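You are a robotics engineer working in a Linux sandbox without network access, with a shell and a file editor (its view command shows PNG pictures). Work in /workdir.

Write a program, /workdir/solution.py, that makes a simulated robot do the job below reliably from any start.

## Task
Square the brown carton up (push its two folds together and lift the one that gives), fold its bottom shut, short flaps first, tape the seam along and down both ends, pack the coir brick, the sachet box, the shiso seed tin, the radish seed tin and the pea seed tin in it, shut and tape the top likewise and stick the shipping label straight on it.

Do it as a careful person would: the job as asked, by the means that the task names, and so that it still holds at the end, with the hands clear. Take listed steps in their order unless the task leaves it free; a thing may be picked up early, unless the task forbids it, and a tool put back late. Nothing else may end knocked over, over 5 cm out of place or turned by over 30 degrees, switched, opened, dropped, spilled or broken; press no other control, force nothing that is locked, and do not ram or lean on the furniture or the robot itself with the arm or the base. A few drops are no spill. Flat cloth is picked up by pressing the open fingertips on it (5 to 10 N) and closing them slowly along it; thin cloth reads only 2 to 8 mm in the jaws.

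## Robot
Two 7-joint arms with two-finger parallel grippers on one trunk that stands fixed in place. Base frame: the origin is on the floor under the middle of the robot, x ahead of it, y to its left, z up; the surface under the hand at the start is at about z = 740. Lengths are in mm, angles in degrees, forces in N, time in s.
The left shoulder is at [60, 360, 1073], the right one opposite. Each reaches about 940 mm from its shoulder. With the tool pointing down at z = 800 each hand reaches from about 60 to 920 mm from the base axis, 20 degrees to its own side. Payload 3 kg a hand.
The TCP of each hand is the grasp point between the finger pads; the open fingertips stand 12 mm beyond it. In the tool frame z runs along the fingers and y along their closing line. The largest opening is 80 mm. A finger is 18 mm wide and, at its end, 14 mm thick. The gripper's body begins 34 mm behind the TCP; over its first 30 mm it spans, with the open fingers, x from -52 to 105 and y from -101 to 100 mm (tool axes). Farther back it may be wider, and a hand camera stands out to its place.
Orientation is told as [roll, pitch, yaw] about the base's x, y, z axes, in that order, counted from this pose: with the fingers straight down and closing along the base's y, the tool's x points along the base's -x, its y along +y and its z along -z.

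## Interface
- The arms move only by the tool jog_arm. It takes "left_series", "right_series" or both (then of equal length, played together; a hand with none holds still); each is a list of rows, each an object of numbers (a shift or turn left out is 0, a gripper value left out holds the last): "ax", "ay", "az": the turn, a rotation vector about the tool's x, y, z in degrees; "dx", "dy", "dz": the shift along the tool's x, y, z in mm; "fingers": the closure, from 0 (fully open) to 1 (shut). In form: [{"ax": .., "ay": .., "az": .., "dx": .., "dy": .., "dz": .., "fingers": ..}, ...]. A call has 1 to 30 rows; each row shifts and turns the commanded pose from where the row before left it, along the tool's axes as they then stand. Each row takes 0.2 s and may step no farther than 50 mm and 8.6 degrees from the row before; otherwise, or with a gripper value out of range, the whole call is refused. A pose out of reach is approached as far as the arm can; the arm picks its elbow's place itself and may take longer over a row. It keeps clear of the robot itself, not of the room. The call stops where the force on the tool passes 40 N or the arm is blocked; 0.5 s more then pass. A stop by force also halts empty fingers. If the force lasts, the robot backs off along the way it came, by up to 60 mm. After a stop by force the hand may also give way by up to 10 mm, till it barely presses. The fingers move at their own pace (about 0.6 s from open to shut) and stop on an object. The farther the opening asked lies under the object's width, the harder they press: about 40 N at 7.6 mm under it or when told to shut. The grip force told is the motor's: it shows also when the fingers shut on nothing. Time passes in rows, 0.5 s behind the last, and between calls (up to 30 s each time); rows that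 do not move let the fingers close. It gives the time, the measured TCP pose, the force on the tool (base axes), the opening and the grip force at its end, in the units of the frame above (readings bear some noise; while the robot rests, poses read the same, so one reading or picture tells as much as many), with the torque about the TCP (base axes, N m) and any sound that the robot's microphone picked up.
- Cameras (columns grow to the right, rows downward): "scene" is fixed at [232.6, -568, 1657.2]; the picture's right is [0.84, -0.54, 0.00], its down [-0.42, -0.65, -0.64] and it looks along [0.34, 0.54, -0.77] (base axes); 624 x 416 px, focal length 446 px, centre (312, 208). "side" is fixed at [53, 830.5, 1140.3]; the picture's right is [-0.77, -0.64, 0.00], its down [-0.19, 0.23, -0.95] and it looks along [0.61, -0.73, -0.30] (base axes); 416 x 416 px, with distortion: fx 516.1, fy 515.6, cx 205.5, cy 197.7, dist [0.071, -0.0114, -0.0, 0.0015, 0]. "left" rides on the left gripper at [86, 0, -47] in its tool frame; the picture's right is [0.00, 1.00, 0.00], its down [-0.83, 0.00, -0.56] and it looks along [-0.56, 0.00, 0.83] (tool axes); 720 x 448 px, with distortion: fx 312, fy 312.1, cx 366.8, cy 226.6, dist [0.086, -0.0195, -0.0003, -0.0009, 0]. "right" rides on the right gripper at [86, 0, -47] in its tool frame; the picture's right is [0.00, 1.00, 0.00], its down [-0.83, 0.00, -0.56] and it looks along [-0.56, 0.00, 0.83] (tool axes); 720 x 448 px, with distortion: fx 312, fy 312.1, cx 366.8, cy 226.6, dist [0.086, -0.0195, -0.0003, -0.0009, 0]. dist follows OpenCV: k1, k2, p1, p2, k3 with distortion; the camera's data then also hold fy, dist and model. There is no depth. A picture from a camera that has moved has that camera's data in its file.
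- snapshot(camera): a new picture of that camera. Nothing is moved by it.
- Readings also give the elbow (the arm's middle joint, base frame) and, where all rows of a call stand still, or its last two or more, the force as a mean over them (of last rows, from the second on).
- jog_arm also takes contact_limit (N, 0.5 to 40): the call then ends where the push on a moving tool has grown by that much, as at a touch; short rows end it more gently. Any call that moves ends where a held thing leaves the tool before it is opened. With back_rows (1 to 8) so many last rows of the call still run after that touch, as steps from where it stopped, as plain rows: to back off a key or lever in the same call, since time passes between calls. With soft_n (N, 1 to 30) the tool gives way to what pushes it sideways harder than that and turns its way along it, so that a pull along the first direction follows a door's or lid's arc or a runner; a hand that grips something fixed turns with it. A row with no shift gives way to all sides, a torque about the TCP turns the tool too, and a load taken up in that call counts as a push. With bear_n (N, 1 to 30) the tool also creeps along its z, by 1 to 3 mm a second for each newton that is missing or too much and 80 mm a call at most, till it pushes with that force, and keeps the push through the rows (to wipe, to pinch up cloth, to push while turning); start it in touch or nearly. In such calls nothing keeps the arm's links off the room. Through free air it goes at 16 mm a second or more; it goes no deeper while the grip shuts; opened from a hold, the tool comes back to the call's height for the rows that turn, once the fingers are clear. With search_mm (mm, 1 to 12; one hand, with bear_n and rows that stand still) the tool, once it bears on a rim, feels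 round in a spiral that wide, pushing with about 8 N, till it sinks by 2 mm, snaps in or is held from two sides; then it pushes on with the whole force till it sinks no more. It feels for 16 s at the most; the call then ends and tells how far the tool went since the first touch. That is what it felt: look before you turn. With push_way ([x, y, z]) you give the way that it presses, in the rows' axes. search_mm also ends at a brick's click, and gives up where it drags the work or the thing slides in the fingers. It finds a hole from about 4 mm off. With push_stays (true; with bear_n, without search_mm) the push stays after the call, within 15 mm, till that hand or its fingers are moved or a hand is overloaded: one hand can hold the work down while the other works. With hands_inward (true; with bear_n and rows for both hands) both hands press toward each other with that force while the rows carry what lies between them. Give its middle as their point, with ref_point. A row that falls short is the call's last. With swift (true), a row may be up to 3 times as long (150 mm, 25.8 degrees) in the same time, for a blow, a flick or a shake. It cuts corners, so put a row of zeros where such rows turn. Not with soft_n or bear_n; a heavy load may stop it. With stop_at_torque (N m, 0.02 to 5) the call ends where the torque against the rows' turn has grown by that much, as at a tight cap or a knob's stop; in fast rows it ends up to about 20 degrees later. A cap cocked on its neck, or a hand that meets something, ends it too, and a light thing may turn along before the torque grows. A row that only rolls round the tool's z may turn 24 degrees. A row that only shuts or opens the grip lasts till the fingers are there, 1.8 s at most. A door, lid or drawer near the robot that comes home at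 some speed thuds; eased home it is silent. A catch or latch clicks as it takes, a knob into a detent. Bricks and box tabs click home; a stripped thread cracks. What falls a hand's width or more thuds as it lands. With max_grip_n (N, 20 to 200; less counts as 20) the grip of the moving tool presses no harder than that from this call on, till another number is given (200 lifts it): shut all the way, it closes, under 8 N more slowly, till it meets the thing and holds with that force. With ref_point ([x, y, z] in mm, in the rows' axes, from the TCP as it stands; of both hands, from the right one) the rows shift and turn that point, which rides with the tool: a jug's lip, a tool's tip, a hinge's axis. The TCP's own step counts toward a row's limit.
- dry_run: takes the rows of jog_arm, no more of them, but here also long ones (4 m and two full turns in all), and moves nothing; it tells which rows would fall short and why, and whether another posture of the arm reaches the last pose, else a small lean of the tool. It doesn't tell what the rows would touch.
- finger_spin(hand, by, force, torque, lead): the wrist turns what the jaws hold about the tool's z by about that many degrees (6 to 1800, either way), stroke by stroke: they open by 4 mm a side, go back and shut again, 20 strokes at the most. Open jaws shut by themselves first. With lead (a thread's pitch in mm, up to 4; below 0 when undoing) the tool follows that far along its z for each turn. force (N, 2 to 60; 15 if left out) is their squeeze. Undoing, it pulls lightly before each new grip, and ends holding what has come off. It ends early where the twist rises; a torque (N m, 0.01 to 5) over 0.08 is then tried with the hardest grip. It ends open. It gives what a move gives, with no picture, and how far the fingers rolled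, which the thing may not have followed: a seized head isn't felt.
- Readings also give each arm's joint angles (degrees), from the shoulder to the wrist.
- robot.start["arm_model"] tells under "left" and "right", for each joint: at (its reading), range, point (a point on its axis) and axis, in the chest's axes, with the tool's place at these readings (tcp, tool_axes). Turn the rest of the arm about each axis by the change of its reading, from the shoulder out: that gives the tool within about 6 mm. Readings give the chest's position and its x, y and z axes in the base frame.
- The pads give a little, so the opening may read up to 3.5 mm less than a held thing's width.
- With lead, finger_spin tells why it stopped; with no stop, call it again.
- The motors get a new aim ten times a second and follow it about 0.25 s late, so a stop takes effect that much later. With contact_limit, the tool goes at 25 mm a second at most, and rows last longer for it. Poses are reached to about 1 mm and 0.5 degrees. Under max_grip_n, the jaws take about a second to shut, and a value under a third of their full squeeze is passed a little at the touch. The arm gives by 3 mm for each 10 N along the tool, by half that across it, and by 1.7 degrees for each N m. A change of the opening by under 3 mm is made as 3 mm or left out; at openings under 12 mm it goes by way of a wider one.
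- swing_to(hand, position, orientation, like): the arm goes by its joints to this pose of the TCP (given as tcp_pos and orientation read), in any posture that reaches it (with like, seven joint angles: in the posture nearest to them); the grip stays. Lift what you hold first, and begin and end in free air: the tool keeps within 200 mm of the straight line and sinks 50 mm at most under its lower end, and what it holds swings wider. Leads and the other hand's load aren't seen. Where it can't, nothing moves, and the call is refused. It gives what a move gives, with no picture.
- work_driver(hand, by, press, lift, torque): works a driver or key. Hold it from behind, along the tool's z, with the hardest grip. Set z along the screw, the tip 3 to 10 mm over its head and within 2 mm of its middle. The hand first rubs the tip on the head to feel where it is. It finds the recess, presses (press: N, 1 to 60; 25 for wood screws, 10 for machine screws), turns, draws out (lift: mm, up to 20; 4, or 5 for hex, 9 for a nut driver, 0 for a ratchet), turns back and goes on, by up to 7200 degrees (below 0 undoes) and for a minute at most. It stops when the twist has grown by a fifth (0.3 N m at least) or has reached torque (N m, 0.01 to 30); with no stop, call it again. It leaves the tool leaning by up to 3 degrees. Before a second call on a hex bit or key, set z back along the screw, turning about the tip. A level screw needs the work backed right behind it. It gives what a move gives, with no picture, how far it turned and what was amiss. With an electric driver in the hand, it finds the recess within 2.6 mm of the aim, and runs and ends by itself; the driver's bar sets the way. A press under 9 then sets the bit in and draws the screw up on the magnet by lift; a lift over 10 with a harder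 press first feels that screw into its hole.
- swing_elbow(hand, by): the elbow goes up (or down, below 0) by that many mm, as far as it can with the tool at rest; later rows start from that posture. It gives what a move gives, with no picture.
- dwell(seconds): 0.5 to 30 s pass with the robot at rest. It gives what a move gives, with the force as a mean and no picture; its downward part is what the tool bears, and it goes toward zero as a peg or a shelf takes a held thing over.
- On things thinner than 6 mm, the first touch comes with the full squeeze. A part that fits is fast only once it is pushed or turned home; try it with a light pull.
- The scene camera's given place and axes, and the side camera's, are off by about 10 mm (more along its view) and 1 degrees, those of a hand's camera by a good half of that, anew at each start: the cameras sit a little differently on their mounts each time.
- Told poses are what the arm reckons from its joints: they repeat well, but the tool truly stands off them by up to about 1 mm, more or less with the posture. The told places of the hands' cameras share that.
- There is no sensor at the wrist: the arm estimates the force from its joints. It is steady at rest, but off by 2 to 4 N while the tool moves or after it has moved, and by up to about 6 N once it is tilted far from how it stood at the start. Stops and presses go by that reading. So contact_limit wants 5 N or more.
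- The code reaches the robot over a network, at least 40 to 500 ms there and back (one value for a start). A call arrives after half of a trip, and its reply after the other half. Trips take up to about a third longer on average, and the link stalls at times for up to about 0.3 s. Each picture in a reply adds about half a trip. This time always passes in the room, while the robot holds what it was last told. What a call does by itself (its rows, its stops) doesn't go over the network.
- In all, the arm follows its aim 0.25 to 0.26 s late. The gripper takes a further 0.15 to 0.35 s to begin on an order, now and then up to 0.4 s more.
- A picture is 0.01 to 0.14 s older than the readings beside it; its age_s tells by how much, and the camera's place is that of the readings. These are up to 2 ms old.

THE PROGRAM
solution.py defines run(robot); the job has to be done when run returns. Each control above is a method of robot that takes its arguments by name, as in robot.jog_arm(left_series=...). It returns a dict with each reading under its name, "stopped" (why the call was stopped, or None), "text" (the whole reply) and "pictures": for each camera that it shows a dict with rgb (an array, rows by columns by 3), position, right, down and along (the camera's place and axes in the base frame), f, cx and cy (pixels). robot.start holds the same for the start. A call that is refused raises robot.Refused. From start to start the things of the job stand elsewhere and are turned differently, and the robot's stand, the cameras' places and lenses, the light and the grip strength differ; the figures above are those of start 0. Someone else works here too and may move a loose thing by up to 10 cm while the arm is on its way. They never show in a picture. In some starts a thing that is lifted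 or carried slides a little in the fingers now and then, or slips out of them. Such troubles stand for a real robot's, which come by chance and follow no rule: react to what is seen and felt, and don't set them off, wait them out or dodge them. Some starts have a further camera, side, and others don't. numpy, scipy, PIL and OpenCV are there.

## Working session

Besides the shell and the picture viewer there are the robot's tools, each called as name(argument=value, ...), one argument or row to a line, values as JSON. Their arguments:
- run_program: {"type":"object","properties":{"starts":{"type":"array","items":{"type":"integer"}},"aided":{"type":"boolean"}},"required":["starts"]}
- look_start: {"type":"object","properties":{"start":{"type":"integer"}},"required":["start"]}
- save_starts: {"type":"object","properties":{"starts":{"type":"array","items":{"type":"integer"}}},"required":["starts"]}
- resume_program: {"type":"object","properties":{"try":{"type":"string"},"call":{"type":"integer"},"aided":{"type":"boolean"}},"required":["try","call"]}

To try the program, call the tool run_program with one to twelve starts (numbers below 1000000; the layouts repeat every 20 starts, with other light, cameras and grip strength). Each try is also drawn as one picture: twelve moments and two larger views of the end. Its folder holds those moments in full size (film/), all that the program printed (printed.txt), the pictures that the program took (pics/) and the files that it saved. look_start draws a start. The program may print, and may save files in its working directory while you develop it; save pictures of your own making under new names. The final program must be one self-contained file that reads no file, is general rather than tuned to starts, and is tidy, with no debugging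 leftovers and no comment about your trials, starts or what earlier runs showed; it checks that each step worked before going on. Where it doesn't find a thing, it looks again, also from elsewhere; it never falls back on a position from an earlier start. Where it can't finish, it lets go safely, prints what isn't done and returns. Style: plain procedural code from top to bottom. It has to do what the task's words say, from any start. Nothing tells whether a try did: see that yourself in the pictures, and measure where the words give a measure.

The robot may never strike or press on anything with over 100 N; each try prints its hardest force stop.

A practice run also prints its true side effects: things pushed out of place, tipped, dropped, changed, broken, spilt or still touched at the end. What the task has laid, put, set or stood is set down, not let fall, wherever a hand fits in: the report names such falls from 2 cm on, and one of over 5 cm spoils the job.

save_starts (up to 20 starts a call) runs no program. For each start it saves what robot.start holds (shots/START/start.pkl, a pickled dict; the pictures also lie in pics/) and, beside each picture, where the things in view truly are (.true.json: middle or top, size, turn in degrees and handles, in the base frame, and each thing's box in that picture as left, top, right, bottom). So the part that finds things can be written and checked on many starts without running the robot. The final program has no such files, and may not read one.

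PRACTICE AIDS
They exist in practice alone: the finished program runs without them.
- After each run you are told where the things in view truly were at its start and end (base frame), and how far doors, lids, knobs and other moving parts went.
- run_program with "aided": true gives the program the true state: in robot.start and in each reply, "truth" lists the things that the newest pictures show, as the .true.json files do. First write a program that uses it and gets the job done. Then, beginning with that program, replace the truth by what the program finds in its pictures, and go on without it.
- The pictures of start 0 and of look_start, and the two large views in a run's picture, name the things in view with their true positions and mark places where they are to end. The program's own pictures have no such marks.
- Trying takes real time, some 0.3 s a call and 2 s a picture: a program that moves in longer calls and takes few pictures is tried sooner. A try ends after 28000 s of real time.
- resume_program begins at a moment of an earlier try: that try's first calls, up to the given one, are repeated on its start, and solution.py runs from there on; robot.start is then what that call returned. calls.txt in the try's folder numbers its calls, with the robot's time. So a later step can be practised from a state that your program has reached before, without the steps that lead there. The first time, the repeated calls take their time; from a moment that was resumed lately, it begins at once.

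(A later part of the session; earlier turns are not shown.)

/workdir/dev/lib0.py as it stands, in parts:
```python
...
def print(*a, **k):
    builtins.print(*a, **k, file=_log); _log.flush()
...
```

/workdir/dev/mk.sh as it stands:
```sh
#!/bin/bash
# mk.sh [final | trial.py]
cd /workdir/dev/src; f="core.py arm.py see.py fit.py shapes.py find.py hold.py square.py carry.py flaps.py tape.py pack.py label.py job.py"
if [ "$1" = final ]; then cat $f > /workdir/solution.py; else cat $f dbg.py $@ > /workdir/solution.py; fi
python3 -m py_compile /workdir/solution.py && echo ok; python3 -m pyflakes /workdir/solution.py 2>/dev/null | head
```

```bash
cd /workdir; cat > dev/tapes.py <<'E'
import sys, glob, cv2, numpy as np, json, os
rows = []
for d in sorted(glob.glob('/workdir/runs/%s_start*' % sys.argv[1]))[int(sys.argv[2]):int(sys.argv[3])]:
    calls = [l.split() for l in open(d + '/calls.txt')]
    pics = sorted([p for p in glob.glob(d + '/pics/*.png') if not os.path.basename(p).startswith('000')], key=lambda p: int(os.path.basename(p).split('_')[0]))
    ends, n, k = [], 0, 0
    for c in calls:
        if c[3] == 'snapshot':
            if n >= 30 and pics[k - 1].endswith('right.png') and pics[k - 2].endswith('right.png') and pics[k].endswith('left.png') and pics[k + 1].endswith('right.png'): ends.append(k + 1)
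            n = 0; k += 1
        else: n += 1
    print(d[-8:], len(ends), k, len(pics))
    row = []
    for e in ends[-4:] + [len(pics) - 1]:
        im = cv2.imread(pics[e])[20:300, 210:530]
        im = np.clip(im * (115 / np.percentile(im, 60)), 0, 255).astype(np.uint8)
        cv2.putText(im, '%s %s' % (d[-3:], os.path.basename(pics[e])[:4]), (4, 16), 0, .55, (0, 255, 255), 1); row.append(im)
    row += [np.zeros_like(row[0])] * (5 - len(row)); rows.append(np.hstack(row))
cv2.imwrite('/tmp/m.png', np.vstack(rows))
E
python3 dev/tapes.py 135 0 5
```

```text
start520 5 169 169
start521 4 172 172
start522 4 168 168
start524 4 181 181
start525 4 168 168
```

View /tmp/m.png

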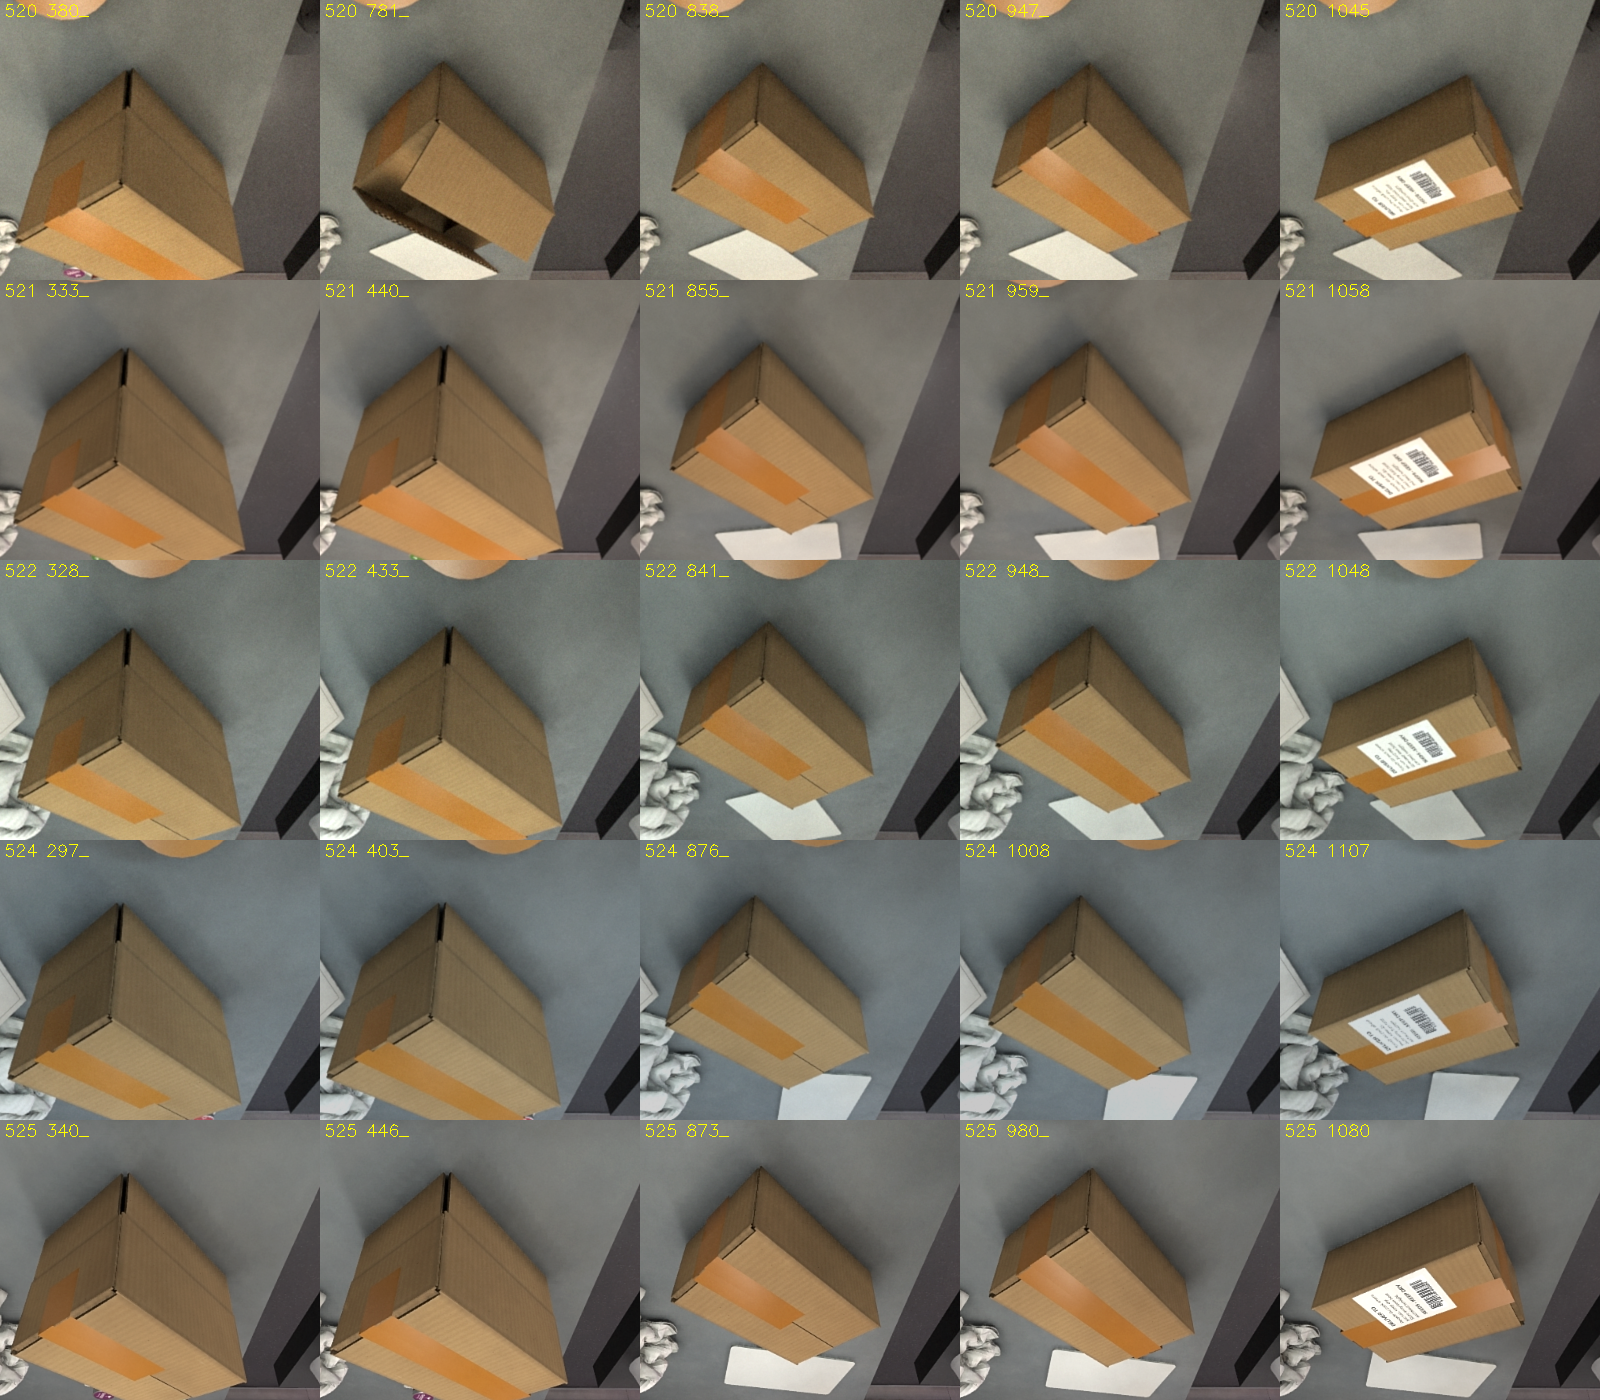

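```bash
cd /workdir; sed -i 's/for e in ends\[-4:\] + \[len(pics) - 1\]/for e in (ends[:2] + ends[-2:]) + [len(pics) - 1]/' dev/tapes.py; python3 dev/tapes.py 135 5 10
```

```text
start527 6 198 198
start530 4 167 167
start532 4 172 172
start533 4 198 198
start537 4 167 167
```

View /tmp/m.png

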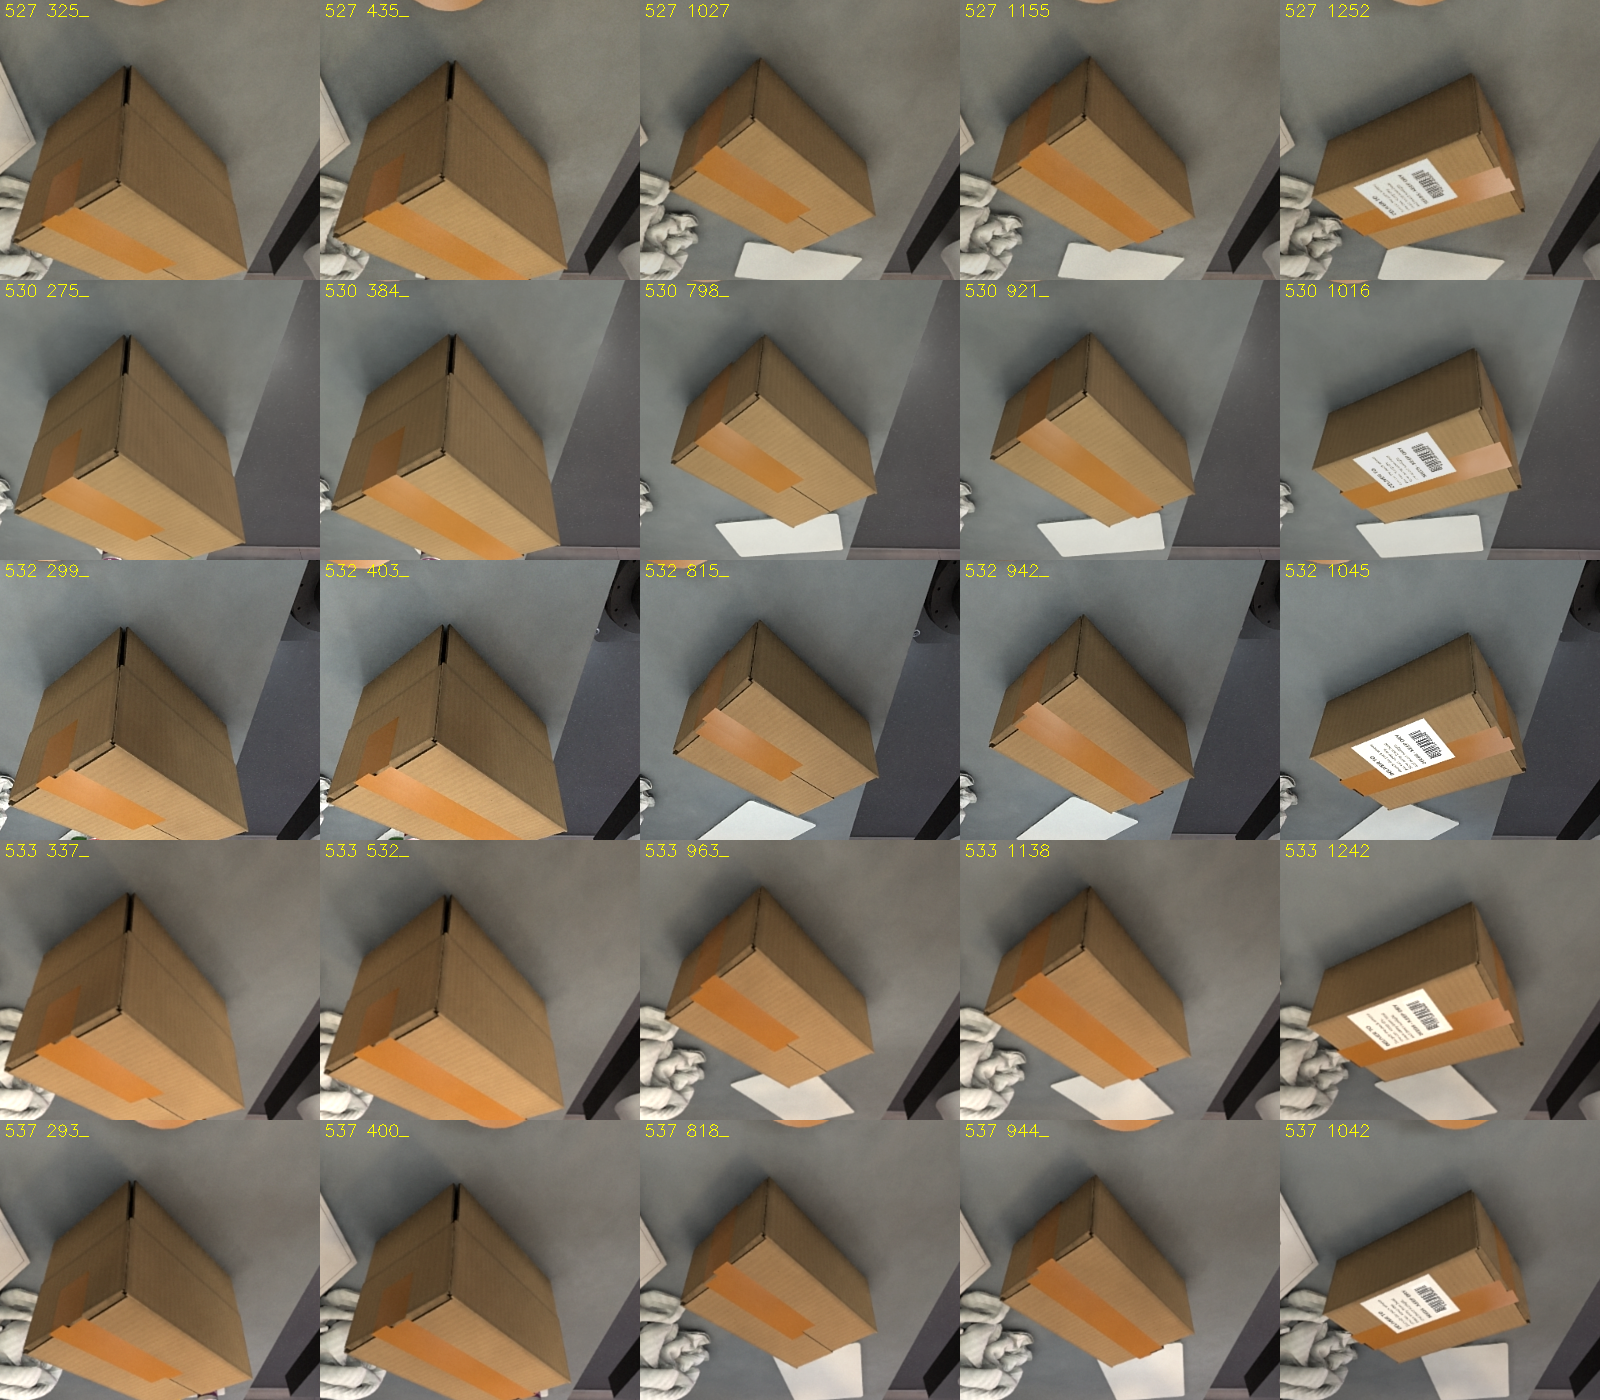

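```bash
cd /workdir/runs; python3 - <<'E'
import cv2, numpy as np, glob
def crop(f, x, y, w=130, h=110, z=4):
    im = cv2.imread(f)[y:y+h, x:x+w]; im = np.clip(im * (130 / np.percentile(im, 60)), 0, 255).astype(np.uint8)
    return cv2.resize(im, None, fx=z, fy=z, interpolation=cv2.INTER_CUBIC)
a = np.hstack([crop('135_start532/pics/299_right.png', 215, 160), crop('135_start537/pics/944_right.png', 230, 110), crop('135_start532/pics/1045_right.png', 360, 130)])
f = sorted(glob.glob('135_start527/pics/0[12]?_right.png'))
b = np.hstack([cv2.resize(cv2.imread(x), (780, 485)) for x in (f[1], f[3])])
cv2.imwrite('/tmp/m.png', np.vstack([a, b]))
E
```

```text
Traceback (most recent call last):
  File "<stdin>", line 7, in <module>
IndexError: list index out of range
```

View /tmp/m.png

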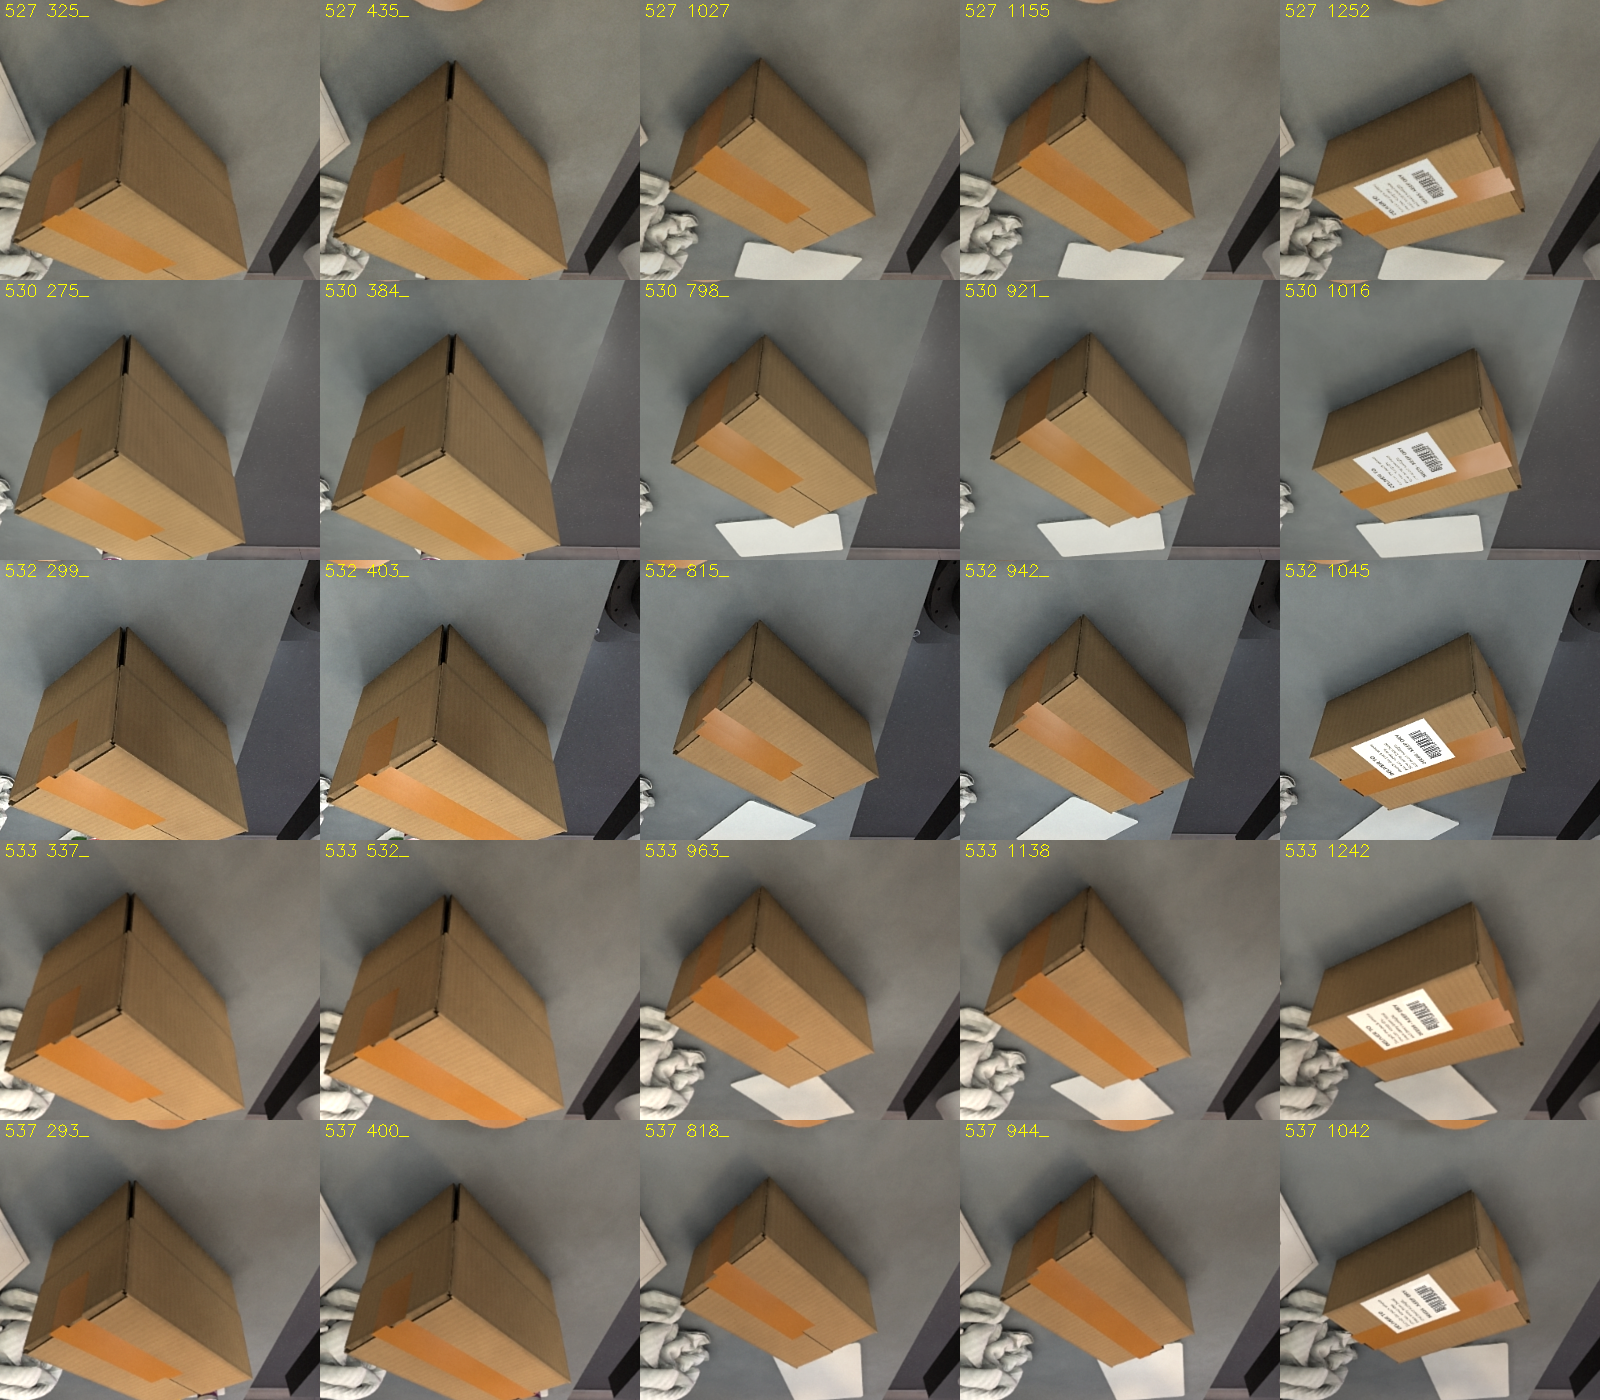

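```bash
cd /workdir/runs; python3 - <<'E'
import cv2, numpy as np, glob
def crop(f, x, y, w=130, h=110, z=4):
    im = cv2.imread(f)[y:y+h, x:x+w]; im = np.clip(im * (130 / np.percentile(im, 60)), 0, 255).astype(np.uint8)
    return cv2.resize(im, None, fx=z, fy=z, interpolation=cv2.INTER_CUBIC)
a = np.hstack([crop('135_start532/pics/299_right.png', 215, 160), crop('135_start537/pics/944_right.png', 230, 110), crop('135_start532/pics/1045_right.png', 360, 130)])
cv2.imwrite('/tmp/z.png', a); print('ok')
E
ls /workdir/dev/*.png /workdir/*.png /workdir/*.md /workdir/dev/*.md 2>/dev/null | head -20
```

```text
ok
```

View /tmp/z.png

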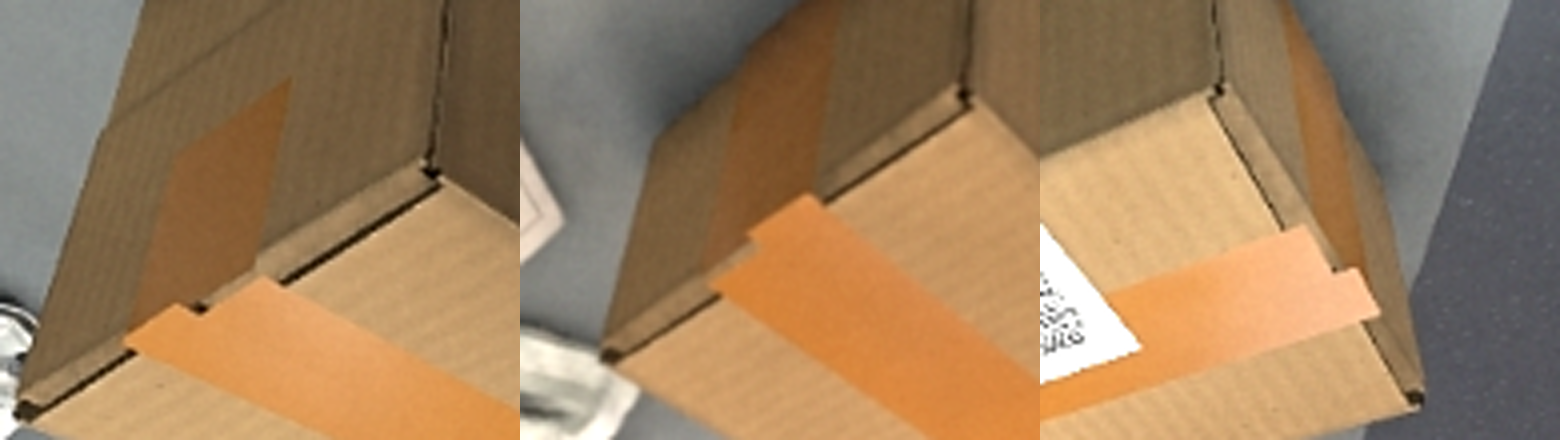

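```bash
cd /workdir; cat > dev/recov.py <<'E'
import sys, glob, os, itertools
for d in sorted(glob.glob('/workdir/runs/%s_start*' % sys.argv[1])):
    calls = [l.split() for l in open(d + '/calls.txt') if 'snapshot' in l]
    pics = sorted([os.path.basename(p) for p in glob.glob(d + '/pics/*.png') if not os.path.basename(p).startswith('000')], key=lambda p: int(p.split('_')[0]))
    out = []
    for k, g in itertools.groupby(zip(pics, calls), key=lambda pc: pc[0].split('_')[1][0]):
        g = list(g)
        if len(g) >= (6 if k == 'r' else 5): out.append('%s x%d %s..%s t=%s' % (k, len(g), g[0][0][:4], g[-1][0][:4], g[0][1][1]))
    print(d[-8:], len(pics), out)
E
python3 dev/recov.py 135
```

```text
start520 169 []
start521 172 ['r x8 217_..258_ t=284.6']
start522 168 []
start524 181 ['l x7 562_..587_ t=914.6']
start525 168 []
start527 198 ['l x7 582_..607_ t=947.3']
start530 167 []
start532 172 []
start533 198 ['r x11 419_..459_ t=657.8']
start537 167 []
```

```bash
cd /workdir/runs; python3 - <<'E'
import cv2, numpy as np, glob, os
def pics(d, lo, hi, side): return [p for p in sorted(glob.glob('135_start%d/pics/*_%s.png' % (d, side)), key=lambda p: int(os.path.basename(p).split('_')[0])) if lo <= int(os.path.basename(p).split('_')[0]) <= hi]
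rows = []
for d, lo, hi, side, pick in (521, 212, 258, 'right', (1, 2, 3, 4, 6)), (524, 545, 590, 'left', (-9, -8, -6, -5, -1)), (527, 565, 610, 'left', (-9, -8, -6, -5, -1)), (533, 400, 460, 'right', (-12, -11, -10, -9, -1)):
    f = pics(d, lo, hi, side); print(d, [os.path.basename(p)[:3] for p in f]); row = []
    for k in pick:
        im = cv2.resize(cv2.imread(f[k]), (340, 212), interpolation=cv2.INTER_AREA); im = np.clip(im * (115 / np.percentile(im, 60)), 0, 255).astype(np.uint8)
        cv2.putText(im, '%d %s' % (d, os.path.basename(f[k])[:3]), (4, 16), 0, .55, (0, 255, 255), 1); row.append(im)
    rows.append(np.hstack(row))
cv2.imwrite('/tmp/z.png', np.vstack(rows)); print('ok')
E
```

```text
521 ['217', '222', '225', '235', '238', '248', '251', '258']
524 ['545', '546', '551', '558', '562', '569', '571', '573', '575', '577', '587']
527 ['565', '566', '570', '578', '582', '589', '591', '593', '595', '598', '607']
533 ['401', '419', '427', '429', '431', '437', '439', '442', '444', '450', '453', '459']
ok
```

View /tmp/z.png

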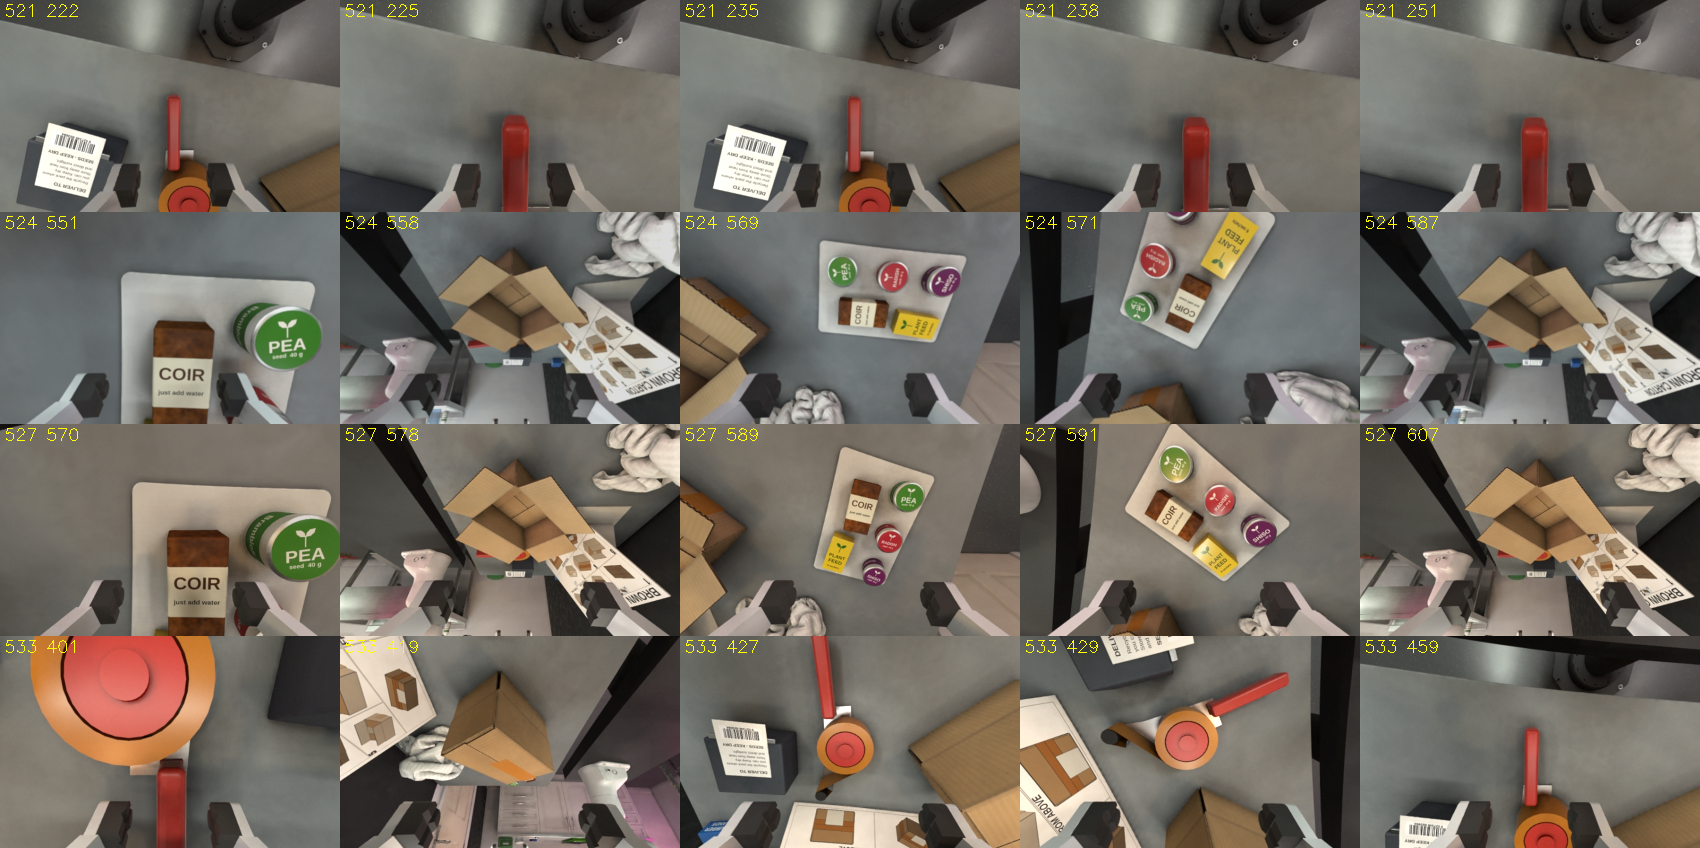

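```bash
cd /workdir/dev; ./mk.sh
```

```text
ok
```

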